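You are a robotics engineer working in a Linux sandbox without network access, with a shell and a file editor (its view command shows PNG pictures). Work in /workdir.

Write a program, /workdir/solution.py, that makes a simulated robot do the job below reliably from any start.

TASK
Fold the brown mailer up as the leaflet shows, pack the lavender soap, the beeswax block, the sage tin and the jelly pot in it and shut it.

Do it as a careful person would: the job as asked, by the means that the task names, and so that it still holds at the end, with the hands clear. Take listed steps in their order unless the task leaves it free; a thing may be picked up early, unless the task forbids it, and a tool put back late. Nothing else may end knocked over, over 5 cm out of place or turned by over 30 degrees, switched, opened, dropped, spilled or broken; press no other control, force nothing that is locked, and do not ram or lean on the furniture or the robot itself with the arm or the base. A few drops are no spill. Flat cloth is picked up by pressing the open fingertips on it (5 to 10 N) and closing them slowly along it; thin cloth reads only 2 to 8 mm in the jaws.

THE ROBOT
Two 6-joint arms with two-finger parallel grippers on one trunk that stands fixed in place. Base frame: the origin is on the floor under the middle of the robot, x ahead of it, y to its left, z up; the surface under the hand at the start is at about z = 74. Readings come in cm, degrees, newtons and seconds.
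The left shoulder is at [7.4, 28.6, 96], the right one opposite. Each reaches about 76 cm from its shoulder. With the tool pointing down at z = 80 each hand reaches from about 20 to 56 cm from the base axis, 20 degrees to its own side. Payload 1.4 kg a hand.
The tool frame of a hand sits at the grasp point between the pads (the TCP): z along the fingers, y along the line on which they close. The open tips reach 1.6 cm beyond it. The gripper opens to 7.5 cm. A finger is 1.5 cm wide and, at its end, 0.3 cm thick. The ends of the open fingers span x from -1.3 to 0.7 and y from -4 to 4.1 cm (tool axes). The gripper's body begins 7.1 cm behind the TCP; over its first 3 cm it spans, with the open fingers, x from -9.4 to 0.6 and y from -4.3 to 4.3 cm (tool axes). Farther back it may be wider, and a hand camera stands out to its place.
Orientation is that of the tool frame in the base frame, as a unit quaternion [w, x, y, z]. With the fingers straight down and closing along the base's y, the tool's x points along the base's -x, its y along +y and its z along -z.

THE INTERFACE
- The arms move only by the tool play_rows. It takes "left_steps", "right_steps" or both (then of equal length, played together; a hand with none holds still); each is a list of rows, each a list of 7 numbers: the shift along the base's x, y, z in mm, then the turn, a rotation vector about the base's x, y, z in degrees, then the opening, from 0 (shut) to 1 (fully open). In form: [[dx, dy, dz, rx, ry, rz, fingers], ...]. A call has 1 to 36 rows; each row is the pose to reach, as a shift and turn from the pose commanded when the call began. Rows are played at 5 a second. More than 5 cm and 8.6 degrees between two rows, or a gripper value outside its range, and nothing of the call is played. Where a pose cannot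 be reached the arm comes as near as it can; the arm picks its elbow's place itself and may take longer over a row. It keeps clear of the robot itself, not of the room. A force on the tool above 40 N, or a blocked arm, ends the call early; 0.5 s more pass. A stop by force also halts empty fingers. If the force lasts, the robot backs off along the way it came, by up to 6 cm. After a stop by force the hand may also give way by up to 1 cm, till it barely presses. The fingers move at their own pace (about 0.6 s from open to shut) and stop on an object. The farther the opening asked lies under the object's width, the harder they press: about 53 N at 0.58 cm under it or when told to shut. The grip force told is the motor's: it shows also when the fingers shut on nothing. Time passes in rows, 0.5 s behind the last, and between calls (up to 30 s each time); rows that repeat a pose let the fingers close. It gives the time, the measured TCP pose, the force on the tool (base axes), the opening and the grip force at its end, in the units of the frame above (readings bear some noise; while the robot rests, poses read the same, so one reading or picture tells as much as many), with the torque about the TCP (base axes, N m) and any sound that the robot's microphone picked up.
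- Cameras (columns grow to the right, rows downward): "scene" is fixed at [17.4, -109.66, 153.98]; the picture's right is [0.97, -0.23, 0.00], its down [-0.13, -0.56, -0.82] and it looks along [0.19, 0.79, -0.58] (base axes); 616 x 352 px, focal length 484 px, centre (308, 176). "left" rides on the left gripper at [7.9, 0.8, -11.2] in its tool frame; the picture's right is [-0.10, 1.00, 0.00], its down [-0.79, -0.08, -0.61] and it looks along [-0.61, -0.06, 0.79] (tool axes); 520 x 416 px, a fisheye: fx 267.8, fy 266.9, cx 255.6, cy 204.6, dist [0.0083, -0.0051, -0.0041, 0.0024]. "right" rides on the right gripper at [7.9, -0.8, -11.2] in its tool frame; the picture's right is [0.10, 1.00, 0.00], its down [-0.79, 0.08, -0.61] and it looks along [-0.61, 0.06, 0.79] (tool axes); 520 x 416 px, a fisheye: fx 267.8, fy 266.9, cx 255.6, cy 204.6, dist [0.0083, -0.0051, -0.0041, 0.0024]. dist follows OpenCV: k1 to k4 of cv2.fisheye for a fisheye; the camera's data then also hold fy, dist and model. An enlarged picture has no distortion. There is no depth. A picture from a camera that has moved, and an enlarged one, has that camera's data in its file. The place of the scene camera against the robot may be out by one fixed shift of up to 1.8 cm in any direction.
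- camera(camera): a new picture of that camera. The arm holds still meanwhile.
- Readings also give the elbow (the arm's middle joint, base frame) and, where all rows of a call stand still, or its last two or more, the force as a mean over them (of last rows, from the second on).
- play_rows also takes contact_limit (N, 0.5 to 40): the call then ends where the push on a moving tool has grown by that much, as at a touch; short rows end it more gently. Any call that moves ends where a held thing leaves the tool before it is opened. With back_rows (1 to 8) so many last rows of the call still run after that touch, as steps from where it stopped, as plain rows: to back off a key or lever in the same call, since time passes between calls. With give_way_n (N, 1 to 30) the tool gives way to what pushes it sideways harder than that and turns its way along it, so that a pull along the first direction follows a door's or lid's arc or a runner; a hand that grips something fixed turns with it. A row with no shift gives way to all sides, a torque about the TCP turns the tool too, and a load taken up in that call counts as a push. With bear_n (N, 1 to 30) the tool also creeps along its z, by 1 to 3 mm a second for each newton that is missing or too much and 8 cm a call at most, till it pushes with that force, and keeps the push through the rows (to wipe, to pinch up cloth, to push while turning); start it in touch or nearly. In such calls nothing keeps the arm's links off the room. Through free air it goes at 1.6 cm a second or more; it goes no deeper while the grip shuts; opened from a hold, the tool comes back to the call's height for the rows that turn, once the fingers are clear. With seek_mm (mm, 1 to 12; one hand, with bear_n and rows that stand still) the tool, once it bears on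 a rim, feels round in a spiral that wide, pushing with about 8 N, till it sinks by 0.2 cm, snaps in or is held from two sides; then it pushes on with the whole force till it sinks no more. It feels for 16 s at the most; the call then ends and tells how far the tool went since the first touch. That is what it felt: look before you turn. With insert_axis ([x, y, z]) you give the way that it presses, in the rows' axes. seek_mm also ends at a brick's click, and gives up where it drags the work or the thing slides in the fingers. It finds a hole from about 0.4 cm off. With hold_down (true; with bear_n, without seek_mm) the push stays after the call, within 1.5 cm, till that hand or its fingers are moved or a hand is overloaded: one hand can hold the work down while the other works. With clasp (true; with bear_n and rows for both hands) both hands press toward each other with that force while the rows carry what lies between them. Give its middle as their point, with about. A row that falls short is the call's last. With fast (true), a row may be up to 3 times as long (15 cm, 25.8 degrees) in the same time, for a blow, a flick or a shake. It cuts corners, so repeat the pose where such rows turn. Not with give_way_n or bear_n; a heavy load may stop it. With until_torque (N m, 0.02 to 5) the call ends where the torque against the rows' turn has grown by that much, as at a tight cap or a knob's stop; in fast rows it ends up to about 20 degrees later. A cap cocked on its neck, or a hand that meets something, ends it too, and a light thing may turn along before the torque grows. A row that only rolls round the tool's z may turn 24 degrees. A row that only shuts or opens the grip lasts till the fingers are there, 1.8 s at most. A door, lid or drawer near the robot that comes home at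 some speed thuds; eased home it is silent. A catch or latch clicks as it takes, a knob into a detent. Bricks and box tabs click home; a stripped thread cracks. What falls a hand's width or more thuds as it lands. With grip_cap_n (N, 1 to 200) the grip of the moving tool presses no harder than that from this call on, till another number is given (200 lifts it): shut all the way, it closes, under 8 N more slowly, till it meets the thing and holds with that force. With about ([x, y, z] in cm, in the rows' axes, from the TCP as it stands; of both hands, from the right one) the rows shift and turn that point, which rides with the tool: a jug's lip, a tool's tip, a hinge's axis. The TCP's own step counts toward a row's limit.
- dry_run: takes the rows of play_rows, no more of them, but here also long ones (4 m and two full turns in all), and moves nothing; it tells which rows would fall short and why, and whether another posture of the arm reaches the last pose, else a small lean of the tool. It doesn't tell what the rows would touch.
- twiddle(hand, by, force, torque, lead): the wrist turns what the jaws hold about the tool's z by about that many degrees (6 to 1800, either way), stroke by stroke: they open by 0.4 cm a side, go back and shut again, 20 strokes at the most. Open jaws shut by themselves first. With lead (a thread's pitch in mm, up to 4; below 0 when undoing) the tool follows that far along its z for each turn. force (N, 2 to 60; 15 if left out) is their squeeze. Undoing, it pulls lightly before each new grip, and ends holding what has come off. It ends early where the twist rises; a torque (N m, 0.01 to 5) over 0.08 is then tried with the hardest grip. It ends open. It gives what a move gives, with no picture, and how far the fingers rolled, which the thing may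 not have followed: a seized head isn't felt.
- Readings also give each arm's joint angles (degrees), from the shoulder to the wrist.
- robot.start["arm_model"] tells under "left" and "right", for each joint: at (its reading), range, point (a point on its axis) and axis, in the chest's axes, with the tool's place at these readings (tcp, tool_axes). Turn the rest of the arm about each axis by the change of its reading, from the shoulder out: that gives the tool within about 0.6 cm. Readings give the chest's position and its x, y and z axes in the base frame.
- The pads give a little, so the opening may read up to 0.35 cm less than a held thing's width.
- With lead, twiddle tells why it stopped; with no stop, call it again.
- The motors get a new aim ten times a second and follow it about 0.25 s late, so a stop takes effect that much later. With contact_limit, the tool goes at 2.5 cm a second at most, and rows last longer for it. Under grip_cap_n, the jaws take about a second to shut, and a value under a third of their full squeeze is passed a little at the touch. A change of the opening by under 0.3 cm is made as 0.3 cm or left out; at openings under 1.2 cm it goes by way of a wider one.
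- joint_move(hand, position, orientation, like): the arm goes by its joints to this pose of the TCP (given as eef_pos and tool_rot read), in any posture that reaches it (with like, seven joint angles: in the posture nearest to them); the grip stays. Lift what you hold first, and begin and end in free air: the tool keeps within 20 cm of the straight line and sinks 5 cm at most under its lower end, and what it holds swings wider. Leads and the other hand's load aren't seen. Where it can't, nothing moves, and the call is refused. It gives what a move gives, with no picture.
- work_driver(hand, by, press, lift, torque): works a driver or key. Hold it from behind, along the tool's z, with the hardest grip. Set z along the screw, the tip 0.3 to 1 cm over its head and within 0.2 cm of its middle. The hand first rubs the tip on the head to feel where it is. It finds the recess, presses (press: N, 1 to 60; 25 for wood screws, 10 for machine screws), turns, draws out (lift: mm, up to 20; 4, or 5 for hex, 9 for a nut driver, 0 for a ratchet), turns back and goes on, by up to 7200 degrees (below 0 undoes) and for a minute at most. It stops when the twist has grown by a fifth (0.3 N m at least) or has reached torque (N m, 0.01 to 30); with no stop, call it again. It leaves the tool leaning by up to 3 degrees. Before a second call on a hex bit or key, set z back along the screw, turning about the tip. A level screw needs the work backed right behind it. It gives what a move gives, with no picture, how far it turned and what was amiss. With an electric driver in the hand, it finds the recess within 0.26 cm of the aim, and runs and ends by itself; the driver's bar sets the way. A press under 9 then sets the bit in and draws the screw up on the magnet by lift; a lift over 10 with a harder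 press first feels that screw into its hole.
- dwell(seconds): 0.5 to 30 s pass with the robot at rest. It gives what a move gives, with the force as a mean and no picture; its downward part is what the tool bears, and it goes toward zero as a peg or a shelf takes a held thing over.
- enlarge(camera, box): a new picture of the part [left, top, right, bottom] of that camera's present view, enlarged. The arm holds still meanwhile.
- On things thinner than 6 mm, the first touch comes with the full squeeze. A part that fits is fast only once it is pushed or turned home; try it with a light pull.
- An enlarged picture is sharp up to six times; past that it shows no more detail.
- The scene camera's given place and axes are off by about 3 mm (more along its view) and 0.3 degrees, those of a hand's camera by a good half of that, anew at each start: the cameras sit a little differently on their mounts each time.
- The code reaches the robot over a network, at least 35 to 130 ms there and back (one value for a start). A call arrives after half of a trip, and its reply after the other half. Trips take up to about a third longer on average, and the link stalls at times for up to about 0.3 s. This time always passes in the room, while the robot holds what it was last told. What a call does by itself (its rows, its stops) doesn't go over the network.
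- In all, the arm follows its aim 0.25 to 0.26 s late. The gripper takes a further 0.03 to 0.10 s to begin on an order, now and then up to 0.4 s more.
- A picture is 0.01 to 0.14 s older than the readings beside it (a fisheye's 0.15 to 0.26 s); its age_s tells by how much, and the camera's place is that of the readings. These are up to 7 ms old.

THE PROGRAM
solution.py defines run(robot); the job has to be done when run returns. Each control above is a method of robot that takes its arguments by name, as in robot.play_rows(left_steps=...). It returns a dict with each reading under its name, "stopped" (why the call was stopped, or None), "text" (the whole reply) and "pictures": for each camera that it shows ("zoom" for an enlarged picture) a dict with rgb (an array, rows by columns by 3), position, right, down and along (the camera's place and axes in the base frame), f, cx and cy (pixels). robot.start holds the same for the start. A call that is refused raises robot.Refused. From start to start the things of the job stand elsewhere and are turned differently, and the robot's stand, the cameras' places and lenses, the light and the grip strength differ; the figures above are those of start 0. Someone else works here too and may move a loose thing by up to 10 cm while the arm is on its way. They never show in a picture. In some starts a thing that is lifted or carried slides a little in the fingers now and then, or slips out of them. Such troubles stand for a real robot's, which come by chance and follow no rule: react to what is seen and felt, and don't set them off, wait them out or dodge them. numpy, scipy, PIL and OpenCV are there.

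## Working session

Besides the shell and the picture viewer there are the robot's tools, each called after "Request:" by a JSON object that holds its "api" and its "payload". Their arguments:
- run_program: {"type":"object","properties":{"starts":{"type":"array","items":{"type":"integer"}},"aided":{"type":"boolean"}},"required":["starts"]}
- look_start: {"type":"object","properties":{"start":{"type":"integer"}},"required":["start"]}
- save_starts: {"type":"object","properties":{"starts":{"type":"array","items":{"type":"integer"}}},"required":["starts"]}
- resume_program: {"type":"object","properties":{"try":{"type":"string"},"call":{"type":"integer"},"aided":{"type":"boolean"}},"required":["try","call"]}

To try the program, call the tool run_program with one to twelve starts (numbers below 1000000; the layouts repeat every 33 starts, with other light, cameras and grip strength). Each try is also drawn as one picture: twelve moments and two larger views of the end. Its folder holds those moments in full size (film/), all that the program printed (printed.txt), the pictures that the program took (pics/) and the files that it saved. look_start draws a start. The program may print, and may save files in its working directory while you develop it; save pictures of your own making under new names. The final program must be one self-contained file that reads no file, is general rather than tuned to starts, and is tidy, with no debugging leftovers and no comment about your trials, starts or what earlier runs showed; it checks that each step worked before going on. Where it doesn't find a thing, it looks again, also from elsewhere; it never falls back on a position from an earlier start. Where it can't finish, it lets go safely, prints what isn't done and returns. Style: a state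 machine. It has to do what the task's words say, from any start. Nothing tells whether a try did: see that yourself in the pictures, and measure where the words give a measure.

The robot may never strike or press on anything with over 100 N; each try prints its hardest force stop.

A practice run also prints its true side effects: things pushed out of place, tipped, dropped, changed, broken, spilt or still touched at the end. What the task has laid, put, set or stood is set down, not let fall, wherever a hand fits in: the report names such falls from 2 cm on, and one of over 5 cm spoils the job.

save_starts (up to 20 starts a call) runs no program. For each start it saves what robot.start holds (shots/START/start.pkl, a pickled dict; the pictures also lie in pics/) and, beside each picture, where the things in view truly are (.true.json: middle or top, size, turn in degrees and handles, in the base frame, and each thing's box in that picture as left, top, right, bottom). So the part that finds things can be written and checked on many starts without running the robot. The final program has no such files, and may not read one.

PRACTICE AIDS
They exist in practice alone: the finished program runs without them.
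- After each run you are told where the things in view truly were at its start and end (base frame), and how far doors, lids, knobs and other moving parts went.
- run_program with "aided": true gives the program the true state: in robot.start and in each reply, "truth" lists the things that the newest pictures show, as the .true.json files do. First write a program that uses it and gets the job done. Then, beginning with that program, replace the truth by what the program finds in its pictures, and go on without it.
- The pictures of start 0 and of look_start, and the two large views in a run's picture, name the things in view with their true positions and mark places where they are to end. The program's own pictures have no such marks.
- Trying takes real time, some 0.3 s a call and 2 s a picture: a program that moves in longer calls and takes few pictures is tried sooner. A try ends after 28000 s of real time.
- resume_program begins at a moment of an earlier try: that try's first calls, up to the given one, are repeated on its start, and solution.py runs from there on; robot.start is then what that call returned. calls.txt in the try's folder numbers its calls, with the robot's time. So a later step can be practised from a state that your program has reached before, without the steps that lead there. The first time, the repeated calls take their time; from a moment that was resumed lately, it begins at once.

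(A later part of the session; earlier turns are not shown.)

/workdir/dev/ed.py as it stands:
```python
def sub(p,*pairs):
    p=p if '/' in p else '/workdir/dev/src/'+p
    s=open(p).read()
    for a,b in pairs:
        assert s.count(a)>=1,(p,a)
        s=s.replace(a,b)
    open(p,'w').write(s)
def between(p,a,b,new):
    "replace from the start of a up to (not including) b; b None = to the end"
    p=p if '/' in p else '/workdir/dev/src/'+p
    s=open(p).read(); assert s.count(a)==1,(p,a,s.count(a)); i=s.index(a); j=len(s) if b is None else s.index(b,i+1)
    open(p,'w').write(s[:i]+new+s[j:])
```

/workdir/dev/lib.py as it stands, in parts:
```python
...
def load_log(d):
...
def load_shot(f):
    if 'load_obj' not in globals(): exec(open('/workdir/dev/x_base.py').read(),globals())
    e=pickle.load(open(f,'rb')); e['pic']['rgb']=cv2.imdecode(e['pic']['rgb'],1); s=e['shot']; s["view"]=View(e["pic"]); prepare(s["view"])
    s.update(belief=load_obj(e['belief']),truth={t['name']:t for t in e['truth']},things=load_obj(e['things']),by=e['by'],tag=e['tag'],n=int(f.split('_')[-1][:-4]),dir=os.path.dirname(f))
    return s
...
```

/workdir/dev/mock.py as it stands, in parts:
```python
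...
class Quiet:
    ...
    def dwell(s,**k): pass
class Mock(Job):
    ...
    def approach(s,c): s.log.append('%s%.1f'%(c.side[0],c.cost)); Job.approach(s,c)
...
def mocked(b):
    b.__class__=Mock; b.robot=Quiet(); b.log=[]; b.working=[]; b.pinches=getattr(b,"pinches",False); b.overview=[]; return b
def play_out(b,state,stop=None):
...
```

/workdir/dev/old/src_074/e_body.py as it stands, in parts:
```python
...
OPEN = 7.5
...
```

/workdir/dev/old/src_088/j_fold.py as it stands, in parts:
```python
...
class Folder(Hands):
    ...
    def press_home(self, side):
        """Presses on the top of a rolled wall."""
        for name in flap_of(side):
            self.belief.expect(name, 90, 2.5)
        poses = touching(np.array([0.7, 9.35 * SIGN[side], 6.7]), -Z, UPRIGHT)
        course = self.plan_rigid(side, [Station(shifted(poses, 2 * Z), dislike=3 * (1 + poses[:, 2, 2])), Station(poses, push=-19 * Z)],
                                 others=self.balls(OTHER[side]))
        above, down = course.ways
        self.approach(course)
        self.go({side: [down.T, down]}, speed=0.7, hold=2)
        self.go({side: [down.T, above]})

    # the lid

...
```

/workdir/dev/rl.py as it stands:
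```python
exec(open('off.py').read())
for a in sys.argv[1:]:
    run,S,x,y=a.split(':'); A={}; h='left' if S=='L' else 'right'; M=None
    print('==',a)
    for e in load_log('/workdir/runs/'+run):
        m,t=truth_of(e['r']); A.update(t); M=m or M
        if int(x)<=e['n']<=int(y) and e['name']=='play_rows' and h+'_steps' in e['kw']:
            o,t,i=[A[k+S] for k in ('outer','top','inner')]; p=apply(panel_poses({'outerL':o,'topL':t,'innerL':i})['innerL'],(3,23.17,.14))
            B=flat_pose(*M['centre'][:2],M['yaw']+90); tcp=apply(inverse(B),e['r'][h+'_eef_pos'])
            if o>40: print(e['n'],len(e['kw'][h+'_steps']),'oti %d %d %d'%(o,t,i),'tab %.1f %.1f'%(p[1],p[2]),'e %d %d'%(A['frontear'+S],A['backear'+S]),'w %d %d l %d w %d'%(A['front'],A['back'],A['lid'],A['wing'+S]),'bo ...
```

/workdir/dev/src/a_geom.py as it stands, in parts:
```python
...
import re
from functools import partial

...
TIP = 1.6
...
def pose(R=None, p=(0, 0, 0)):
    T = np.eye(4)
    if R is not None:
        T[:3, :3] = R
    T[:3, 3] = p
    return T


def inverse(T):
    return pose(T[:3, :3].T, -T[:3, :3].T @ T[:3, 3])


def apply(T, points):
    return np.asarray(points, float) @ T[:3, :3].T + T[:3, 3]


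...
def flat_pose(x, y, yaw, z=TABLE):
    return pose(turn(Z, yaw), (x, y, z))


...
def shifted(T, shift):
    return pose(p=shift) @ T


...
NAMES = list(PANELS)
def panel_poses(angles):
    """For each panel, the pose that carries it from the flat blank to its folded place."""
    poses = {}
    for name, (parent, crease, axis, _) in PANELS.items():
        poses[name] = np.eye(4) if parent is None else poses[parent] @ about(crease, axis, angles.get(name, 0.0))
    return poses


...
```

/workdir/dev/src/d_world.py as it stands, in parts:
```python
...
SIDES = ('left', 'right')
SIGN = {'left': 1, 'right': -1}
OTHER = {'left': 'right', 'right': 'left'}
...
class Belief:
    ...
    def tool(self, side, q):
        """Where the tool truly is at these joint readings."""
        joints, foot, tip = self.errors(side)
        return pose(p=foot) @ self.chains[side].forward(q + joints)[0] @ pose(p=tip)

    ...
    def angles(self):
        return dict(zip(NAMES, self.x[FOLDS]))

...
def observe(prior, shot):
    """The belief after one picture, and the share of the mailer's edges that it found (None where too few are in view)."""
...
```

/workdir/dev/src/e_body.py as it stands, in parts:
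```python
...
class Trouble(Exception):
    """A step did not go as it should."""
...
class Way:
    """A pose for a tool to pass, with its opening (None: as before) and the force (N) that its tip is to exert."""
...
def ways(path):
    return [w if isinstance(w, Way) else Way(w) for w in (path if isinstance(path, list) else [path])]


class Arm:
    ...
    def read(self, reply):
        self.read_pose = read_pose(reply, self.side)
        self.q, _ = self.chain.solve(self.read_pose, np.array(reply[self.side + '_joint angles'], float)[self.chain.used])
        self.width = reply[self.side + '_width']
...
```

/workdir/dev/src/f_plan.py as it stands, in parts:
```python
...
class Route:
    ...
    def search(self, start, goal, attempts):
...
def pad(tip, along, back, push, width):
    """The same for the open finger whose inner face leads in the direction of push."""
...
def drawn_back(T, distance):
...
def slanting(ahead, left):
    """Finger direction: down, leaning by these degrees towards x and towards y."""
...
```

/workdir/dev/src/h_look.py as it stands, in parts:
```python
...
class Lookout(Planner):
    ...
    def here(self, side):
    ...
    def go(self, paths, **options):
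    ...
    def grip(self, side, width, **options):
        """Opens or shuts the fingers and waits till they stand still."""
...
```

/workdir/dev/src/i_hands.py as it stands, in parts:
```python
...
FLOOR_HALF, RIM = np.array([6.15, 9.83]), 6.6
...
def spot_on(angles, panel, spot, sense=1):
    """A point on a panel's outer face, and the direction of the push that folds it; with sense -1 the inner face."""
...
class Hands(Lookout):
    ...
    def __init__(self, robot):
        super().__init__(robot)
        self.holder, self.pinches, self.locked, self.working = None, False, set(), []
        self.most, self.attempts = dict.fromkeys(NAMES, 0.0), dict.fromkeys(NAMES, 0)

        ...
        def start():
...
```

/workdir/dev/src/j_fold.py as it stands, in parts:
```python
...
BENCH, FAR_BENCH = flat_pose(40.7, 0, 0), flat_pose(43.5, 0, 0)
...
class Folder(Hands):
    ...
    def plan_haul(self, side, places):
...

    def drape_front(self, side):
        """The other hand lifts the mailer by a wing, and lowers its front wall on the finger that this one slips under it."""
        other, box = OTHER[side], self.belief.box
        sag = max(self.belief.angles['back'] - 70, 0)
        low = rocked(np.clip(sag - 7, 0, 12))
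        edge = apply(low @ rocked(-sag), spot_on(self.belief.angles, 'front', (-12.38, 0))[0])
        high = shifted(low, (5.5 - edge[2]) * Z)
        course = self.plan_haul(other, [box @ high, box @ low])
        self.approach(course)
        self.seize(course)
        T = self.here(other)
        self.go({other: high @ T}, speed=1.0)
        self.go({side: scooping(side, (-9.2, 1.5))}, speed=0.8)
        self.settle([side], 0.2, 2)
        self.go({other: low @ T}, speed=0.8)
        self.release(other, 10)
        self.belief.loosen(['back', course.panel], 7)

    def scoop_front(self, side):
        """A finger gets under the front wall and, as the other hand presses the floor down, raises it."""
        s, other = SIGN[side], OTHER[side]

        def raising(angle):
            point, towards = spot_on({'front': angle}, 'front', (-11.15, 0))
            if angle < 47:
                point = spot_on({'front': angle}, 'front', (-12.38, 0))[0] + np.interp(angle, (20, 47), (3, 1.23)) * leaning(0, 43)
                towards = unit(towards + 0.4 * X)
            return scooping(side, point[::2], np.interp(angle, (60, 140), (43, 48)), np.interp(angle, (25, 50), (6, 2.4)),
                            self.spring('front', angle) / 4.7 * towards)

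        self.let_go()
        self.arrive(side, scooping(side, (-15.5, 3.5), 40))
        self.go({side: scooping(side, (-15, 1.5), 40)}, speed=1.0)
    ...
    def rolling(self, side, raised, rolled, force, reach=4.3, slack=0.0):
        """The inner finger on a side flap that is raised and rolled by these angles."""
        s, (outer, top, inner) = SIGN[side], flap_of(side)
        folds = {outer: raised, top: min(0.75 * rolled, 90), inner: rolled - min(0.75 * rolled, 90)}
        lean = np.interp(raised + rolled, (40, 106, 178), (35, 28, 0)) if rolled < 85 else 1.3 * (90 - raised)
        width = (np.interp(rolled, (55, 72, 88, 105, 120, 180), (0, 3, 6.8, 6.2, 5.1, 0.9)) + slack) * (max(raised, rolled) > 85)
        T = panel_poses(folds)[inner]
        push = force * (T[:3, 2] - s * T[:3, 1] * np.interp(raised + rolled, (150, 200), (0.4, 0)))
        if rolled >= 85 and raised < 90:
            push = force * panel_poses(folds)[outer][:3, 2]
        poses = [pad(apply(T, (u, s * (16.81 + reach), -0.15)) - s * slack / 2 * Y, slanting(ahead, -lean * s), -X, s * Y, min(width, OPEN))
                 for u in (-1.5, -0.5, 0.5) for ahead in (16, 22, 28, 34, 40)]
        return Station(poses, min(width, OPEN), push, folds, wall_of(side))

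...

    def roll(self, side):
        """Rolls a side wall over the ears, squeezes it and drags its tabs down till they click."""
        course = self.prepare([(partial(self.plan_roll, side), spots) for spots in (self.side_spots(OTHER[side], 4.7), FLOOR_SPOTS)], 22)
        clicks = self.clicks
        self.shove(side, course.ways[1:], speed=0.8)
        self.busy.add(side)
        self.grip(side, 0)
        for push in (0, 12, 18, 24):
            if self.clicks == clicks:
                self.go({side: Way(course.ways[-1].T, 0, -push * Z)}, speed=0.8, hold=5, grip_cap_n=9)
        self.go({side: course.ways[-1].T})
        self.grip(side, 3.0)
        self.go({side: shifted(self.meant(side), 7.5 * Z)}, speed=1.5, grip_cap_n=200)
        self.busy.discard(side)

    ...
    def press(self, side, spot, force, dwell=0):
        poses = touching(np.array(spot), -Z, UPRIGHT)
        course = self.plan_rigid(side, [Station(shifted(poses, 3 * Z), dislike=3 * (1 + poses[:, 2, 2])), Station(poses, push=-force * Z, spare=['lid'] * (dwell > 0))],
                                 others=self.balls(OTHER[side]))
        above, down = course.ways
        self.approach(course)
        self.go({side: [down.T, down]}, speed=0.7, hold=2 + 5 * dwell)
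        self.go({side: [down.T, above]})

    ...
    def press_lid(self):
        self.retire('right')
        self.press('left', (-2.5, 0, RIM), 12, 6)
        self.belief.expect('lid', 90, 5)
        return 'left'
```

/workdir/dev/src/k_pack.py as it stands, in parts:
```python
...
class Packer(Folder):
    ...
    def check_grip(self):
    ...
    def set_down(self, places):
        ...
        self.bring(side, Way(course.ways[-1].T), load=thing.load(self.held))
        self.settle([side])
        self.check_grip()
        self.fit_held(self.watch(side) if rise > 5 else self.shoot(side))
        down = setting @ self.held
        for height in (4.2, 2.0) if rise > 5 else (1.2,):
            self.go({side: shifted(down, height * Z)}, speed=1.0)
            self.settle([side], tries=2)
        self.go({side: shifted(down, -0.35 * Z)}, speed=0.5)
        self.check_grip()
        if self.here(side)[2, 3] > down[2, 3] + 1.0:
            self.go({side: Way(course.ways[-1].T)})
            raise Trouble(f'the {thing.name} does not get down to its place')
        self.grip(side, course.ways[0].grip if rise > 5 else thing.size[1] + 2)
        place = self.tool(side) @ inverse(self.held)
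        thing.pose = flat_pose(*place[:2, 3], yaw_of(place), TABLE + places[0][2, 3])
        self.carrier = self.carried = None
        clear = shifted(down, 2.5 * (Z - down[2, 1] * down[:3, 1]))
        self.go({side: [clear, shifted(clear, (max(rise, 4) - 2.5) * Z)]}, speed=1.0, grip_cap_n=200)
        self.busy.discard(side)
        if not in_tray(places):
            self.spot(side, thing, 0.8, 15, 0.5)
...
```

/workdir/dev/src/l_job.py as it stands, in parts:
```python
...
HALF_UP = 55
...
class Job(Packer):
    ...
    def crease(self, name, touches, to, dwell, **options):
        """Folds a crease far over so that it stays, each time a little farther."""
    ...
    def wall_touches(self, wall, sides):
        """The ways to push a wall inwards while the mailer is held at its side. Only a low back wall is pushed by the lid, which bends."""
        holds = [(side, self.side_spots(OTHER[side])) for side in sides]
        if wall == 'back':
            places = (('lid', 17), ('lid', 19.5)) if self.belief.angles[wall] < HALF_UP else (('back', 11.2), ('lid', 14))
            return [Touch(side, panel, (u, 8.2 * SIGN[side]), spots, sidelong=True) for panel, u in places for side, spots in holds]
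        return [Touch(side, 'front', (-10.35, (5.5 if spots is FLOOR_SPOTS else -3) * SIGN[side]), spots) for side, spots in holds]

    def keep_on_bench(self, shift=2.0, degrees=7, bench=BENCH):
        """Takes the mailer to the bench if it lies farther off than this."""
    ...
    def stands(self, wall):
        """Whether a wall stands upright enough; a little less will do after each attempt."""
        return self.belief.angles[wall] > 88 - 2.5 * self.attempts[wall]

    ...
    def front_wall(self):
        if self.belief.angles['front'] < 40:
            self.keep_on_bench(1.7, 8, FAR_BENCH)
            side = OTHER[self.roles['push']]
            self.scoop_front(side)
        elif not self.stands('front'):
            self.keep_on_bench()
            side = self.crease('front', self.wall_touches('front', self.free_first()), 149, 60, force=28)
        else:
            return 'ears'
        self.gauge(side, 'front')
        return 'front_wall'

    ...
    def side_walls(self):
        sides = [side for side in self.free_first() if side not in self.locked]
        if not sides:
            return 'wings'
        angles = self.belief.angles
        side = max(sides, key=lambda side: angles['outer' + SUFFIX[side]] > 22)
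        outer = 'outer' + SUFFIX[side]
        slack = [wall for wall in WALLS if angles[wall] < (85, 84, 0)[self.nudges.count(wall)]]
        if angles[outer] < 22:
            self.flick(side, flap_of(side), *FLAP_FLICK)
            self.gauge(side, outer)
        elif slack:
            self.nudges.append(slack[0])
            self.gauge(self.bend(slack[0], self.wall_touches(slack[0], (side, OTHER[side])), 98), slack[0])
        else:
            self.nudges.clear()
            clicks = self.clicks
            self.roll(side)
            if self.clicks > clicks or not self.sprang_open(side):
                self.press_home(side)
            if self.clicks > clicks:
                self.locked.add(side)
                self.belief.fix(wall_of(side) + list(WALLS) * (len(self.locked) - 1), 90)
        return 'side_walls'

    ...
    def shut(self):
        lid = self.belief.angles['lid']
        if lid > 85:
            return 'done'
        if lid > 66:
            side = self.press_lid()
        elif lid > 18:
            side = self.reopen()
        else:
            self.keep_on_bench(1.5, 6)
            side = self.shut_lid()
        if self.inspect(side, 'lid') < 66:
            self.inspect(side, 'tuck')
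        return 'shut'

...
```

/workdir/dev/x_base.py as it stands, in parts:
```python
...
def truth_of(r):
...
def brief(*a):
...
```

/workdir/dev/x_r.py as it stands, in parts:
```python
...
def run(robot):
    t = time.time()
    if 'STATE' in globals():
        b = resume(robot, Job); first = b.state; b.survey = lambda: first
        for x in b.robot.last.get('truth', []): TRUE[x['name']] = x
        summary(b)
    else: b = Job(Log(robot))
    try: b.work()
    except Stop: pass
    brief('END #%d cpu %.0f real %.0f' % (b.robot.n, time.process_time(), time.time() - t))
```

```bash
cd /workdir/dev && cat > sc.py <<'E'
exec(open('off.py').read())
import re
for r_ in sys.argv[1:]:
  for d in sorted(glob.glob('/workdir/runs/%s*'%r_)):
    lines=[l for l in open(d+'/brief.txt').read().split('\n') if '#' in l]; ns=[int(re.search(r'#(\d+)',l).group(1)) for l in lines]
    spans=[(ns[i],ns[i+1],l) for i,l in enumerate(lines) if 'scoop_front' in l and '!!' not in l]
    L=load_log(d)
    for x,y,l in spans:
        h='left' if 'scoop_front:l' in l else 'right'; A={}; M=None; rows=[]
        for e in L:
            m,t=truth_of(e['r']); A.update(t); M=m or M
            if x<=e['n']<=y and e['name'] in('play_rows','dwell'):
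                r=e['r']; B=flat_pose(*M['centre'][:2],M['yaw']+90); tips=[]
                for s in (h,OTHER[h]):
                    q=r[s+'_tool_rot']; tips.append(apply(inverse(B)@pose(Rot.from_quat([*q[1:],q[0]]).as_matrix(),r[s+'_eef_pos']),TIP*Z))
                rows.append((e['name'],'f%d box %.1f %d t%d tip %.1f %.1f hold %.1f %.1f'%(A['front'],M['centre'][0],SIGN[h]*(M['yaw']+90),M['tilt'],*tips[0][::2],tips[1][0],tips[1][1]*SIGN[h]),e['n']))
        k=[i for i,r in enumerate(rows) if r[0]=='dwell'][-1]
        print(d[-2:],h[0],rows[k][2],' | '.join(rows[i][1] for i in (k-2,k)),'->',rows[-1][1][:3])
E
python3 sc.py 090 091
```

```text
t1 l 163 f11 box 45.3 -8 t0 tip -9.4 4.3 hold -0.4 -4.3 | f108 box 46.0 -12 t0 tip -4.5 6.2 hold -0.7 -4.2 -> f61
10 l 194 f18 box 43.5 -6 t0 tip -8.4 3.1 hold 0.1 -4.0 | f123 box 43.7 -6 t0 tip -2.8 5.7 hold -0.3 -3.9 -> f71
11 r 188 f0 box 44.3 0 t0 tip -5.9 2.8 hold -0.7 -3.4 | f0 box 44.3 -1 t0 tip -1.1 4.0 hold -0.9 -3.2 -> f0 
11 r 225 f24 box 44.8 -5 t0 tip -7.5 2.4 hold -0.2 -3.6 | f44 box 44.9 -5 t0 tip -1.1 4.2 hold -0.6 -3.5 -> f44
12 r 208 f16 box 45.2 -8 t0 tip -9.5 4.5 hold -1.2 -3.4 | f38 box 45.7 -11 t0 tip -3.1 6.4 hold -1.6 -3.3 -> f38
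12 r 247 f38 box 45.2 -4 t0 tip -12.7 4.5 hold -0.2 -3.3 | f124 box 45.2 -4 t0 tip -2.9 5.9 hold -0.5 -3.1 -> f65
13 l 347 f12 box 42.4 3 t0 tip -8.5 3.8 hold -0.3 -3.0 | f119 box 42.9 0 t0 tip -2.7 6.0 hold -0.7 -2.8 -> f68
17 l 273 f20 box 43.8 -6 t0 tip -7.2 2.7 hold -0.7 -3.4 | f127 box 43.8 -6 t0 tip -1.2 4.9 hold -1.0 -3.3 -> f73
21 l 244 f30 box 43.3 -6 t0 tip -6.9 2.7 hold 0.4 -3.3 | f133 box 43.6 -8 t0 tip -1.7 4.5 hold 0.0 -3.2 -> f77
23 l 279 f11 box 44.4 -8 t0 tip -8.7 2.2 hold 0.2 -4.7 | f23 box 45.2 -12 t0 tip -2.7 4.3 hold -0.2 -4.7 -> f23
23 l 332 f32 box 44.3 -5 t0 tip -6.5 2.6 hold 0.8 -4.4 | f47 box 44.3 -5 t0 tip -1.5 3.9 hold 0.4 -4.3 -> f47
t3 l 227 f14 box 44.3 -7 t0 tip -8.7 3.0 hold -0.8 -3.8 | f121 box 44.8 -9 t0 tip -3.0 5.6 hold -1.3 -3.6 -> f69
t5 l 209 f20 box 45.1 -8 t0 tip -7.9 3.2 hold -0.2 -4.6 | f126 box 45.2 -9 t0 tip -1.8 5.4 hold -0.5 -4.5 -> f72
34 l 198 f16 box 44.3 -9 t0 tip -8.7 4.1 hold -0.3 -3.6 | f122 box 44.7 -11 t0 tip -3.1 7.0 hold -0.7 -3.8 -> f70
35 r 214 f12 box 45.3 -9 t0 tip -8.8 3.4 hold -0.2 -4.3 | f112 box 46.1 -13 t0 tip -3.7 5.0 hold -0.6 -4.3 -> f64
37 l 238 f22 box 43.9 -8 t0 tip -7.4 2.8 hold 0.6 -3.7 | f40 box 44.1 -9 t0 tip -2.0 4.9 hold 0.3 -3.5 -> f40
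37 l 278 f40 box 44.5 -6 t0 tip -12.0 3.5 hold 0.2 -3.8 | f46 box 44.5 -6 t0 tip -1.7 4.7 hold -0.1 -3.7 -> f46
39 l 228 f19 box 44.3 -5 t0 tip -8.1 2.8 hold -0.2 -3.2 | f125 box 44.5 -6 t0 tip -2.2 5.0 hold -0.6 -3.2 -> f72
40 r 238 f12 box 43.3 -9 t0 tip -8.8 3.1 hold 0.2 -4.5 | f37 box 44.2 -13 t0 tip -3.4 5.6 hold -0.1 -4.6 -> f37
40 r 279 f37 box 44.4 -9 t0 tip -12.5 3.7 hold 0.3 -4.6 | f127 box 44.4 -9 t0 tip -2.3 5.3 hold -0.1 -4.7 -> f73
41 l 247 f17 box 44.0 -8 t0 tip -7.2 2.4 hold -0.0 -4.8 | f122 box 44.5 -11 t0 tip -1.6 4.8 hold -0.4 -4.8 -> f70
42 l 247 f23 box 43.6 -5 t0 tip -7.1 2.4 hold 0.0 -3.8 | f46 box 43.7 -6 t0 tip -1.7 4.6 hold -0.3 -3.7 -> f46
42 l 323 f31 box 43.6 0 t0 tip -11.9 3.6 hold -0.4 -3.7 | f44 box 43.6 0 t0 tip -1.4 4.6 hold -0.7 -3.8 -> f44
47 r 227 f19 box 44.1 -6 t0 tip -8.5 3.7 hold 0.7 -2.6 | f126 box 44.2 -6 t0 tip -2.5 6.4 hold 0.2 -2.4 -> f72
48 r 231 f15 box 43.8 -5 t0 tip -8.9 3.5 hold -0.3 -2.5 | f123 box 44.0 -6 t0 tip -3.4 6.0 hold -0.7 -2.5 -> f71
49 r 235 f24 box 44.5 -6 t0 tip -7.8 3.9 hold -0.1 -3.8 | f126 box 44.5 -7 t0 tip -1.8 6.8 hold -0.3 -3.6 -> f72
50 l 258 f19 box 43.9 -4 t0 tip -7.3 2.7 hold -0.6 -4.1 | f125 box 44.2 -6 t0 tip -1.7 4.6 hold -0.9 -4.2 -> f72
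```

```bash
cd /workdir/dev && grep -n "joint angles" src/*.py | head -3; cat > sc2.py <<'E'
exec(open('off.py').read())
import re
for a in sys.argv[1:]:
    r_,h,n=a.split(':'); d='/workdir/runs/'+r_; n=int(n); h={'l':'left','r':'right'}[h]; L={e['n']:e for e in load_log(d)}
    out=[]
    ns=[k for k in range(n,n+12) if os.path.exists(d+'/shot_%d.pkl'%k)][:2]
    for i,k in enumerate(ns):
        s=load_shot(d+'/shot_%d.pkl'%k); B1,share=observe(s['belief'],s)
        for B in ([s['belief']] if i==0 else [])+[B1]:
            q=np.delete(L[n]['r'][h+'_joint angles'],2); T=inverse(B.box)@B.tool(h,q); lo=min(apply(T,[(0,x*1.2,TIP) for x in (-1,1)]),key=lambda p:p[2])
            out.append('%s r%.1f a%d'%(lo,np.hypot(lo[0]+6.15,lo[2]),np.degrees(np.arctan2(lo[2],-lo[0]-6.15))))
    print(a,*out,sep=' | ')
E
python3 sc2.py 091_start37:l:238 091_start37:l:278 091_start40:r:238 091_start42:l:247 091_start42:l:323 090_start11:r:225 090_start12:r:208 090_start23:l:332; echo; python3 sc2.py 091_start34:l:198 091_start35:r:214 091_start39:l:228 091_start40:r:279 091_start41:l:247 091_start47:r:227 091_start48:r:231 091_start50:l:258
```

```text
src/e_body.py:40:        self.q, _ = self.chain.solve(self.read_pose, np.array(reply[self.side + '_joint angles'], float)[self.chain.used])
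src/e_body.py:49:        """The joint angles to ask for, so that the soft joints stand at Q while the tip pushes."""
src/e_body.py:107:                                          orientation=self.reply[side + '_tool_rot'], like=self.reply[side + '_joint angles'])
091_start37:l:238 | [-2.8  6.6  4.6] r5.7 a126 | [-3.   6.6  4.6] r5.6 a124 | [-3.   6.6  4.6] r5.5 a124
091_start37:l:278 | [-2.9  6.8  4.4] r5.5 a126 | [-2.5  5.2  4.3] r5.7 a130 | [-2.7  6.5  4.5] r5.7 a127
091_start40:r:238 | [-2.9 -6.5  4.6] r5.6 a125 | [-4.2 -6.   4.6] r5.0 a113 | [-4.1 -5.9  4.6] r5.1 a113
091_start42:l:247 | [-2.6  6.4  4.6] r5.8 a127 | [-2.7  6.6  4.5] r5.7 a127 | [-2.8  6.5  4.5] r5.6 a126
091_start42:l:323 | [-2.7  6.7  4.5] r5.6 a127 | [-2.5  7.   4.3] r5.6 a129 | [-2.5  6.8  4.5] r5.8 a128
090_start11:r:225 | [-2.5 -6.5  4.6] r5.9 a128 | [-1.6 -5.7  4.5] r6.4 a135 | [-2.1 -6.5  4.8] r6.3 a130
090_start12:r:208 | [-2.7 -6.7  4.6] r5.8 a126 | [-2.4 -5.2  4.6] r5.9 a129 | [-3.1 -6.5  4.8] r5.7 a122
090_start23:l:332 | [-2.8  6.7  4.4] r5.5 a127 | [-2.5  6.6  4.5] r5.8 a128 | [-2.5  6.6  4.5] r5.8 a129

091_start34:l:198 | [-2.8  6.5  4.7] r5.8 a125 | [-3.5  6.7  4.6] r5.3 a120 | [-3.4  6.8  4.6] r5.4 a120
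091_start35:r:214 | [-3.5 -6.7  4. ] r4.8 a123 | [-4.8 -6.4  3.9] r4.1 a109 | [-4.6 -6.6  4. ] r4.3 a110
091_start39:l:228 | [-3.   6.6  4.5] r5.5 a125 | [-3.2  6.5  4.6] r5.5 a123 | [-3.   6.6  4.7] r5.7 a123
091_start40:r:279 | [-3.1 -6.7  4.4] r5.3 a125 | [-3.2 -6.5  4.4] r5.3 a124 | [-2.9 -6.9  4.6] r5.6 a125
091_start41:l:247 | [-2.6  6.3  5. ] r6.1 a125 | [-3.2  6.   5.1] r5.9 a120 | [-2.9  6.3  5.3] r6.2 a121
091_start47:r:227 | [-2.9 -6.6  4.6] r5.6 a125 | [-2.9 -6.8  4.6] r5.6 a125 | [-2.8 -7.3  4.7] r5.7 a125
091_start48:r:231 | [-3.3 -6.7  4.2] r5.1 a123 | [-3.7 -6.9  4.2] r4.8 a120 | [-3.5 -6.8  4.3] r5.1 a121
091_start50:l:258 | [-3.2  6.5  4.3] r5.2 a124 | [-3.5  6.2  4.4] r5.1 a121 | [-3.3  6.1  4.4] r5.2 a122
```

```bash
cd /workdir/dev && python3 - <<'E'
from ed import *
sub('j_fold.py',
('''    def drape_front(self, side):
        """The other hand lifts the mailer by a wing, and lowers its front wall on the finger that this one slips under it."""
        other, box = OTHER[side], self.belief.box
        sag = max(self.belief.angles['back'] - 70, 0)
''','''    def plan_drape(self, side):
        sag = max(self.belief.angles['back'] - 70, 0)
'''),
('''        course = self.plan_haul(other, [box @ high, box @ low])
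        self.approach(course)
''','''        return self.plan_haul(OTHER[side], [self.belief.box @ high, self.belief.box @ low]), high, low

    def drape_front(self, side):
        """The other hand lifts the mailer by a wing, and lowers its front wall on the finger that this one slips under it."""
        other, (course, high, low) = OTHER[side], self.plan_drape(side)
        self.approach(course)
'''),
("""        s, other = SIGN[side], OTHER[side]

        def raising(angle):
            point, towards = spot_on({'front': angle}, 'front', (-11.15, 0))
""","""        s, other, depth = SIGN[side], OTHER[side], 1.9 + 0.4 * min(self.attempts['scoop'], 2)
        self.attempts['scoop'] += 1

        def raising(angle):
            point, towards = spot_on({'front': angle}, 'front', (depth - 12.38, 0))
"""),
("(20, 47), (3, 1.23))","(20, 47), (3, depth))"),("(25, 50), (6, 2.4))","(25, 50), (6, depth + 1))"))
sub('i_hands.py',("dict.fromkeys(NAMES, 0.0), dict.fromkeys(NAMES, 0)","dict.fromkeys(NAMES, 0.0), Counter()"))
sub('a_geom.py',("from functools import partial","from collections import Counter\nfrom functools import partial"))
sub('l_job.py',("""        if self.belief.angles['front'] < 40:
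            self.keep_on_bench(1.7, 8, FAR_BENCH)
            side = OTHER[self.roles['push']]
""","""        if self.belief.angles['front'] < HALF_UP - 4 * self.attempts['scoop']:
            self.keep_on_bench(1.7, 7, FAR_BENCH)
            side = min(SIDES, key=lambda side: self.plan_drape(side)[0].cost + 0.3 * (side == self.roles['push']))
"""))
s=open('mock.py').read().replace("b.overview=[]; return b","b.overview=[]; b.attempts=Counter(b.attempts); return b"); open('mock.py','w').write(s)
E
grep -n "def resume" -A12 x_t.py x_base.py | cut -c1-200 | head -20; python3 rl.py 091_start40:R:461:500 091_start34:R:361:385 | sed 's/  */ /g'
```

```text
x_base.py:56:def resume(robot, cls=None):
x_base.py-57-    import base64, zlib
x_base.py-58-    def unlike(x):
x_base.py-59-        d, n, last = x[0]; s = robot.start
x_base.py-60-        if 'left_joint angles' in s: return sum(np.linalg.norm(d['arms'][h][2]['read_pose'][:3, 3] - s[h + '_eef_pos']) for h in SIDES)
x_base.py-61-        return sum(np.linalg.norm((d['arms'][h][2]['read_pose'] @ d['mounts'][h])[:3, 3] - p['position']) for h, p in s['pictures'].items() if h in SIDES)
x_base.py-62-    (d, n, last), opts = min(((pickle.loads(zlib.decompress(base64.b64decode(s))), o) for s, o in STATE), key=unlike)
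x_base.py-63-    globals().update(opts)
x_base.py-64-    b = object.__new__(cls or Body); b.__dict__.update({k: load_obj(v) for k, v in d.items()}); b.robot = Log(robot); b.robot.n = n; b.robot.last = last; b.reply = last; b.overview = [Non
x_base.py-65-    b.clicks = getattr(b, 'clicks', 0); b.pinches = getattr(b, 'pinches', False)
x_base.py-66-    for a in b.arms.values(): a.adrift = getattr(a, 'adrift', True)
x_base.py-67-    return b
x_base.py-68-def say(*a):
== 091_start40:R:461:500
467 36 oti 90 93 10 tab 2.9 4.9 e 95 92 w 88 85 l 0 w 0 box 39.4 -0.3 0 t0 tcp [-2.7 -9.6 7.7] g 6.84 [-1. -2. 3.] 
468 13 oti 90 76 92 tab 7.9 0.3 e 90 90 w 88 85 l 0 w 0 box 39.4 -0.3 0 t0 tcp [-2.1 -9.1 4.3] g 1.59 [-2. -2. 12.] 
469 4 oti 90 75 93 tab 8.0 0.3 e 90 90 w 88 85 l 0 w 0 box 39.4 -0.3 0 t0 tcp [-2.1 -9.1 4.3] g 1.56 [-4. -0. 13.] 
470 6 oti 90 75 93 tab 8.0 0.3 e 90 89 w 88 85 l 0 w 0 box 39.4 -0.3 0 t0 tcp [-2.1 -9.1 4.3] g 1.56 [-4. -1. 8.] 
471 10 oti 90 75 93 tab 8.0 0.3 e 90 89 w 88 85 l 0 w 0 box 39.4 -0.3 0 t0 tcp [-2.3 -9.2 4.2] g 1.56 [-2. -1. 19.] 
472 8 oti 89 76 94 tab 8.1 0.3 e 89 89 w 88 85 l 0 w 0 box 39.4 -0.3 0 t0 tcp [-2.4 -9.3 3.6] g 1.59 [-2. -0. 19.] 
473 8 oti 89 76 94 tab 8.1 0.3 e 89 89 w 88 85 l 0 w 0 box 39.4 -0.3 0 t0 tcp [-2.7 -9.4 2.8] g 1.68 [ 1. 1. 20.] 
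474 9 oti 89 75 95 tab 8.2 0.3 e 89 89 w 88 85 l 0 w 0 box 39.4 -0.3 0 t0 tcp [-2.1 -9.1 3.2] g 1.65 [-1. -1. 3.] 
475 4 oti 88 74 90 tab 7.5 0.5 e 89 89 w 88 85 l 0 w 0 box 39.4 -0.3 0 t0 tcp [-2.1 -9.2 3.3] g 2.97 [ 1. 1. -2.] 
476 6 oti 51 51 56 tab 7.7 8.0 e 89 88 w 88 85 l 0 w 0 box 39.4 -0.3 0 t0 tcp [-2. -9.3 11. ] g 2.94 [-0. -0. -1.] 
477 16 oti 51 51 56 tab 7.7 8.0 e 89 88 w 88 85 l 0 w 0 box 39.4 -0.3 0 t0 tcp [ -2.3 -17.5 13.7] g 0.0 [0. 0. 1.] 
479 7 oti 51 51 56 tab 7.7 8.0 e 89 88 w 88 85 l 0 w 0 box 39.4 -0.3 0 t0 tcp [ -4.2 -16.8 9.1] g 7.5 [0. 1. 1.] 
480 1 oti 51 51 56 tab 7.7 8.0 e 89 88 w 88 85 l 0 w 0 box 39.4 -0.3 0 t0 tcp [ -3.5 -16.7 9.8] g 7.5 [-0. 1. -2.] 
482 34 oti 84 -4 119 tab 4.5 4.9 e 89 122 w 88 85 l 0 w 3 box 41.2 0.3 5 t1 tcp [ 0.3 -8.4 7.1] g 3.66 [ -7. -11. 16.] 
484 4 oti 85 -9 125 tab 4.5 4.8 e 89 118 w 88 85 l 0 w 3 box 42.0 0.5 8 t6 tcp [ 0.3 -8.3 9.2] g 2.46 [-6. -9. 10.] 
485 4 oti 85 -9 125 tab 4.6 4.7 e 89 116 w 88 85 l 0 w 3 box 42.0 0.5 8 t6 tcp [ 0.4 -8.3 9.2] g 2.4 [-6. -8. 8.] 
486 4 oti 86 -9 126 tab 4.6 4.6 e 89 114 w 88 85 l 0 w 3 box 42.0 0.5 8 t6 tcp [ 0.4 -8.3 9.2] g 2.34 [-6. -8. 9.] 
487 4 oti 86 -10 128 tab 4.6 4.5 e 89 113 w 88 85 l 0 w 3 box 42.0 0.5 8 t6 tcp [ 0.4 -8.3 9.2] g 2.28 [-5. -8. 8.] 
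488 12 oti 84 16 105 tab 4.7 4.3 e 89 108 w 88 85 l 0 w 1 box 41.9 0.5 8 t0 tcp [-0.2 -9.2 7.4] g 2.22 [-2. -4. 12.] 
490 16 oti 84 17 106 tab 4.7 4.1 e 89 106 w 88 85 l 0 w 1 box 41.9 0.5 8 t0 tcp [-0.6 -9.3 6.6] g 2.19 [-2. -2. 22.] 
491 8 oti 84 18 106 tab 4.8 4.0 e 89 104 w 88 85 l 0 w 1 box 41.9 0.5 8 t0 tcp [-0.8 -9.4 6.4] g 2.19 [-1. -4. 25.] 
492 8 oti 84 18 107 tab 4.8 3.9 e 89 104 w 88 85 l 0 w 1 box 41.9 0.5 8 t0 tcp [-0.8 -9.4 6.3] g 2.19 [-1. -5. 26.] 
494 2 oti 84 21 109 tab 5.1 3.3 e 89 95 w 88 85 l 0 w 1 box 41.9 0.5 8 t0 tcp [-0.2 -9.2 7.2] g 2.07 [ 0. -1. 9.] 
496 4 oti 80 23 100 tab 4.9 4.4 e 89 89 w 88 85 l 0 w 1 box 41.9 0.5 8 t0 tcp [ 0.1 -9.3 7.4] g 3.0 [-0. 0. 2.] 
497 6 oti 51 17 75 tab 8.9 9.4 e 89 89 w 88 85 l 0 w 1 box 41.9 0.5 8 t0 tcp [ 0.1 -9.4 14.8] g 2.97 [-0. 0. -1.] 
498 15 oti 51 17 75 tab 8.9 9.4 e 89 89 w 88 85 l 0 w 1 box 41.9 0.5 8 t0 tcp [ -7.4 -17.5 13.4] g 0.0 [-2. 1. 0.] 
500 17 oti 51 17 75 tab 8.9 9.4 e 89 89 w 88 85 l 0 w 1 box 41.9 0.5 8 t0 tcp [ -8.9 -19.2 8.2] g 0.0 [0. 0. 2.] 
== 091_start34:R:361:385
365 36 oti 86 92 11 tab 3.3 5.4 e 92 91 w 89 85 l 0 w 6 box 42.0 0.5 -5 t0 tcp [-1.4 -7.9 7.7] g 5.57 [-2. -2. 3.] 
366 14 oti 90 72 107 tab 9.2 0.3 e 89 89 w 89 85 l 0 w 6 box 42.2 0.6 -5 t0 tcp [-0.8 -9.2 4. ] g 0.93 [ 1. 0. -0.] 
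369 10 oti 90 77 102 tab 9.2 0.2 e 90 90 w 89 85 l 0 w 6 box 42.2 0.6 -5 t0 tcp [-0.8 -9.2 3.8] g 0.96 [-3. 0. 6.] 
370 4 oti 90 77 102 tab 9.2 0.2 e 89 90 w 89 85 l 0 w 6 box 42.2 0.6 -5 t0 tcp [-0.8 -9.2 3.8] g 0.87 [-3. -2. 5.] 
371 4 oti 90 77 102 tab 9.2 0.2 e 89 90 w 89 85 l 0 w 6 box 42.2 0.6 -5 t0 tcp [-0.8 -9.2 3.8] g 0.87 [-3. -2. 6.] 
372 6 oti 90 77 102 tab 9.2 0.2 e 90 90 w 89 85 l 0 w 6 box 42.2 0.6 -5 t0 tcp [-0.8 -9.2 3.8] g 0.93 [-1. -1. 5.] 
373 10 oti 90 80 100 tab 9.2 0.2 e 90 90 w 89 85 l 0 w 6 box 42.2 0.6 -5 t0 tcp [-1. -9.2 3.5] g 0.93 [-1. 1. 14.] click
374 5 oti 90 80 100 tab 9.2 0.2 e 90 90 w 89 85 l 0 w 6 box 42.2 0.6 -5 t0 tcp [-0.8 -9.2 3.8] g 0.93 [-3. -1. 6.] 
375 4 oti 89 79 99 tab 9.1 0.2 e 89 89 w 89 85 l 0 w 6 box 42.2 0.6 -5 t0 tcp [-0.9 -9. 3.8] g 3.02 [0. 0. 1.] 
376 5 oti 89 79 99 tab 9.1 0.2 e 89 89 w 89 85 l 0 w 6 box 42.2 0.6 -5 t0 tcp [-0.8 -9. 10.8] g 3.02 [-0. -0. -1.] 
377 28 oti 89 79 99 tab 9.1 0.2 e 89 89 w 89 85 l 0 w 6 box 42.2 0.6 -5 t0 tcp [ 0.2 -9.6 11.3] g 0.0 [ 0. -1. 1.] 
379 14 oti 89 90 90 tab 9.2 0.1 e 89 89 w 89 85 l 0 w 6 box 42.2 0.6 -5 t0 tcp [ 0.2 -9.4 7.9] g 0.0 [-0. 1. 22.] 
380 9 oti 89 90 89 tab 9.1 0.1 e 89 89 w 89 85 l 0 w 6 box 42.2 0.6 -5 t0 tcp [ 0.1 -9.7 11.1] g 0.0 [ 0. 0. -0.] 
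382 9 oti 89 90 89 tab 9.1 0.1 e 89 89 w 88 85 l 0 w 6 box 42.2 0.6 -4 t0 tcp [-0.9 -5.8 4.8] g 0.0 [1. 0. 1.] 
383 1 oti 89 90 89 tab 9.1 0.1 e 89 89 w 88 85 l 0 w 6 box 42.2 0.6 -4 t0 tcp [-0.8 -5.8 4.8] g 0.0 [-1. -2. 1.] 
384 1 oti 89 90 89 tab 9.1 0.1 e 89 89 w 88 85 l 0 w 6 box 42.2 0.6 -4 t0 tcp [-0.9 -5.9 4.8] g 0.0 [-2. -2. 0.] 
385 1 oti 89 90 89 tab 9.1 0.1 e 89 89 w 88 85 l 0 w 6 box 42.2 0.6 -4 t0 tcp [-0.8 -6. 4.9] g 0.0 [-2. -2. 0.] 
```

```bash
cd /workdir/dev && python3 - <<'E'
from ed import *
sub('j_fold.py',
("""        if rolled >= 85 and raised < 90:
            push = force * panel_poses(folds)[outer][:3, 2]
        poses = [pad(apply(T, (u, s * (16.81 + reach), -0.15)) - s * slack / 2 * Y, slanting(ahead, -lean * s), -X, s * Y, min(width, OPEN))
                 for u in (-1.5, -0.5, 0.5) for ahead in (16, 22, 28, 34, 40)]
""","""        poses = np.array([pad(apply(T, (u, s * (16.81 + reach), -0.15)) - s * slack / 2 * Y, slanting(ahead, -lean * s), -X, s * Y, min(width, OPEN))
                          for u in (-1.5, -0.5, 0.5) for ahead in (16, 22, 28, 34, 40)])
        if rolled >= 85 and raised < 90:
            poses, push = drawn_back(poses, np.interp(raised, (70, 90), (1.6, 0.4))), force * panel_poses(folds)[outer][:3, 2]
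"""),
('''    def roll(self, side):
''','''    def squeeze(self, side, T):
        """Closes a rolled wall; if its tabs stick on the floor, the fingers take hold anew, lower down, and lift as they close."""
        self.grip(side, 0)
        for lift in (4, 8, 12, 16):
            if self.arms[side].width > 1.2:
                self.go({side: Way(shifted(T, -0.7 * Z), 2.8)}, speed=0.8, hold=3)
                self.go({side: Way(shifted(T, -0.7 * Z), 1.5, lift * Z)}, speed=0.8)
                self.go({side: Way(shifted(T, -0.7 * Z), 0, lift * Z)}, hold=6)

    def roll(self, side):
'''),
("""        self.grip(side, 0)
        for push in (0, 12""","""        self.squeeze(side, course.ways[-1].T)
        for push in (0, 12"""))
sub('l_job.py',
("else (('back', 11.2), ('lid', 14))","else (('lid', 14.7), ('back', 11.2))"),
("Only a low back wall is pushed by the lid, which bends.","The lid bends if it is pushed hard far from its crease."),
("> 88 - 2.5 * self.attempts[wall]","> 86 - 2.5 * self.attempts[wall]"),
("(side, OTHER[side])), 98), slack[0])","(side, OTHER[side])), 98, force=26), slack[0])"),
("""        if lid > 85:
            return 'done'
        if lid > 66:
""","""        if lid > max(88.5 - 2 * self.attempts['lid'], 85):
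            return 'done'
        if lid > 66:
            self.attempts['lid'] += 1
"""))
sub('j_fold.py',("""        self.go({side: [down.T, down]}, speed=0.7, hold=2 + 5 * dwell)
""","""        self.go({side: [down.T, down]}, speed=0.7, hold=2)
        if dwell:
            self.robot.dwell(seconds=dwell)
"""),("(-2.5, 0, RIM), 12, 6)","(-2.5, 0, RIM), 12, 30)"))
s=open('x_r.py').read().replace("if 'STATE' in globals():","if 'STATE' in globals() and robot.start.get('time', 9) > 2:"); open('x_r.py','w').write(s)
s=open('x_base.py').read().replace("b.pinches = getattr(b, 'pinches', False)","b.pinches = getattr(b, 'pinches', False); b.attempts = Counter(b.attempts)"); open('x_base.py','w').write(s)
E
grep -n "def drawn_back" -A4 src/*.py; grep -n "def move" -A42 src/f_plan.py src/e_body.py | cut -d- -f3- | head -60; grep -n "def dump_obj\|def load_obj" -A10 x_base.py | cut -c1-170 | head -24
```

```text
src/f_plan.py:187:def drawn_back(T, distance):
src/f_plan.py-188-    return T @ pose(p=-distance * Z)
src/f_plan.py-189-
src/f_plan.py-190-
src/f_plan.py-191-def leaning(towards, degrees):
src/e_body.py:151:    def move(self, paths, speed=2.5, hold=0, ramp=3.0, leading=0.85, **options):
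        """Takes the tools along their ways (base frame), the two in step; speed is in cm a row."""
        paths = {side: [Way(self.aimed(side), self.arms[side].grip, self.arms[side].push)] + ways(path) for side, path in paths.items()}
        legs = max(len(path) for path in paths.values()) - 1
        counts = np.ones(legs, int)
        for path in paths.values():
            path += [path[-1]] * (legs + 1 - len(path))
            for i, (a, b) in enumerate(zip(path, path[1:])):
                distance, angle = gap(a.T, b.T)
                strain = np.linalg.norm(b.push - a.push)
                counts[i] = max(counts[i], 1 + int(max(distance / speed, angle / min(6.0, 4 * speed)) + strain / ramp))
        plans = {side: [] for side in paths}
        for side, path in paths.items():
            arm = self.arms[side]
            q, lead, grip = arm.aim, arm.lead, arm.grip
            for a, b, count in zip(path, path[1:], counts):
                before, grip = grip, grip if b.grip is None else b.grip
                for s in np.arange(1, count + 1) / count:
                    aim = self.posture(side, blend(a.T, b.T, s), q)
                    lead = np.clip(lead + 3 * (aim - q), -leading * JOINT_FRICTION, leading * JOINT_FRICTION)
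                    q = aim
                    plans[side].append((q, lead, a.push + s * (b.push - a.push), before + s * (grip - before)))
            plans[side] += [plans[side][-1]] * hold
        return self.play(plans, **options)

    def follow(self, side, path, grip):
        """Takes one arm through these postures."""
        arm = self.arms[side]
        plan, lead = [], arm.lead
        for a, b in zip(path, path[1:]):
            poses = [arm.chain.forward(a + s * (b - a))[0] for s in np.linspace(0, 1, 9)]
            distance, angle = 8 * np.max([gap(A, B) for A, B in zip(poses, poses[1:])], axis=0)
            count = 1 + int(max(distance / 2.6, angle / 6.0))
            for s in np.arange(1, count + 1) / count:
                lead = np.clip(lead + 3 * (b - a) / count, -0.85 * JOINT_FRICTION, 0.85 * JOINT_FRICTION)
                plan.append((a + s * (b - a), lead, np.zeros(3)))
            if len(path) > 2:
                plan.append(plan[-1])
        grips = np.linspace(arm.grip, grip, len(plan) + 1)[1:]
        return self.play({side: [(*row, g) for row, g in zip(plan, grips)]})

    def settle(self, sides, within=0.12, tries=3):
        """Works off what joint friction has left between aim and reading; in free air only."""
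37:def dump_obj(o):
38-    if isinstance(o, Thing): return ('THING', o.name, {k: v for k, v in o.__dict__.items() if k not in ('tint', 'edges', 'tinted', 'shell')})
39-    if isinstance(o, View): return ('OBJ', 'View', {k: v for k, v in o.__dict__.items() if k in ('height', 'width', 'f', 'centre', 'dist', 'read_pose')})
40-    if isinstance(o, (Belief, Chain, Arm)): return ('OBJ', type(o).__name__, {k: dump_obj(v) for k, v in o.__dict__.items()})
41-    if isinstance(o, dict): return {k: dump_obj(v) for k, v in o.items()}
42-    if isinstance(o, list): return [dump_obj(v) for v in o]
43-    return o
44:def load_obj(o):
45-    if isinstance(o, tuple) and len(o) == 3 and isinstance(o[0], str) and o[0] == 'THING':
46-        r = [t for t in make_things() if t.name == o[1]][0]; r.__dict__.update(o[2]); return r
47-    if isinstance(o, tuple) and len(o) == 3 and isinstance(o[0], str) and o[0] == 'OBJ':
48-        r = object.__new__(globals()[o[1]]); r.__dict__.update({k: load_obj(v) for k, v in o[2].items()}); return r
49-    if isinstance(o, dict): return {k: load_obj(v) for k, v in o.items()}
50-    if isinstance(o, list): return [load_obj(v) for v in o]
51-    return o
52-def save_state(b, tag):
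53-    d = {k: dump_obj(v) for k, v in b.__dict__.items() if k not in ('robot', 'reply', 'overview', 'survey')}
54-    pickle.dump((d, b.robot.n, {k: v for k, v in b.robot.last.items() if k != 'pictures'}), open('state_%s.pkl' % tag, 'wb'))
```

```bash
cd /workdir/dev && python3 - <<'E'
from ed import *
sub('k_pack.py',("""        self.go({side: shifted(down, -0.35 * Z)}, speed=0.5)
        self.check_grip()
        if self.here(side)[2, 3] > down[2, 3] + 1.0:
            self.go({side: Way(course.ways[-1].T)})
            raise Trouble(f'the {thing.name} does not get down to its place')
""","""        for aside in (0, 0.6, -0.6, 1.2, -1.2, 0):
            self.go({side: shifted(down, (0, aside, -0.35))}, speed=0.5)
            if self.here(side)[2, 3] < down[2, 3] + 0.9:
                break
        self.check_grip()
"""))
E
for s in 34 35 37 39 41 47 48 49 50; do grep -B1 "grip<set_down<towards" ../runs/091_start$s/say.txt | grep -v "grip<" | grep -o "lag\[[^]]*\]" | awk '{printf "%s ", $3}'; echo; done; python3 build.py x_t.py x_r.py 091_start40:461 091_start40:478 && time python3 mock.py 091_start33:118 091_start40:478 2>&1 | cut -c1-900
```

```text
0.1] -0.2] -0.3] -0.4] 
0.1] -0.4] -0.4] -0.4] 
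0.1] -0.3] -0.4] -0.3] 
-1.7] -0.3] -0.3] -0.6] 
0.2] -0.3] -0.1] -0.5] 
-0.9] -0.3] -0.2] 0.1] -0.] -0.] -0.2] 
-0.1] -0.3] -0.1] -0.4] 
0.2] -0.6] -0.1] -0.4] 
0.2] -0.4] -0.3] -0.3] 
/workdir/runs/091_start40/state_461.pkl call 461
/workdir/runs/091_start40/state_478.pkl call 478
NO ATTRIBUTE scene
NO ATTRIBUTE flare
NO ATTRIBUTE berth
091_start33:118 back_ h0.8 l0.4 (3s) | back_ h0.8 l0.3 (3s) | front l0.0 l0.1 (4s) | front l0.1 h0.3 l1.2 (6s) | ears h0.3 l0.4 (4s) | ears h0.3 l1.1 (2s) | ears h0.4 r0.5 (3s) | ears h0.5 r1.1 (2s) | side_ h0.4 r0.0 (1s) | side_ h0.2 r0.4 (3s) | side_ h0.2 r0.0 r0.1 (1s) | side_ h0.3 l0.4 (3s) | side_ h0.8 l0.0 l0.2 (1s) | wings h0.6 l0.1 (2s) | wings h0.6 l0.2 (4s) | wings h0.6 r0.1 (4s) | wings h1.6 r0.2 (5s) | tuck h0.5 l0.2 (1s) | shut r0.0 l0.2 (1s)
091_start40:478 side_ h0.2 r0.0 r0.1 (0s) | side_ h0.3 l0.3 (2s) | side_ h1.3 l0.0 l0.2 (3s) | wings h0.6 l0.1 (2s) | wings h0.6 l0.2 (4s) | wings h0.5 r0.1 (3s) | wings h1.6 r0.2 (5s) | tuck h0.3 l0.3 (2s) | shut l0.0 r0.1 (2s)
real	1m11.749s
user	1m53.111s
sys	0m0.459s
```

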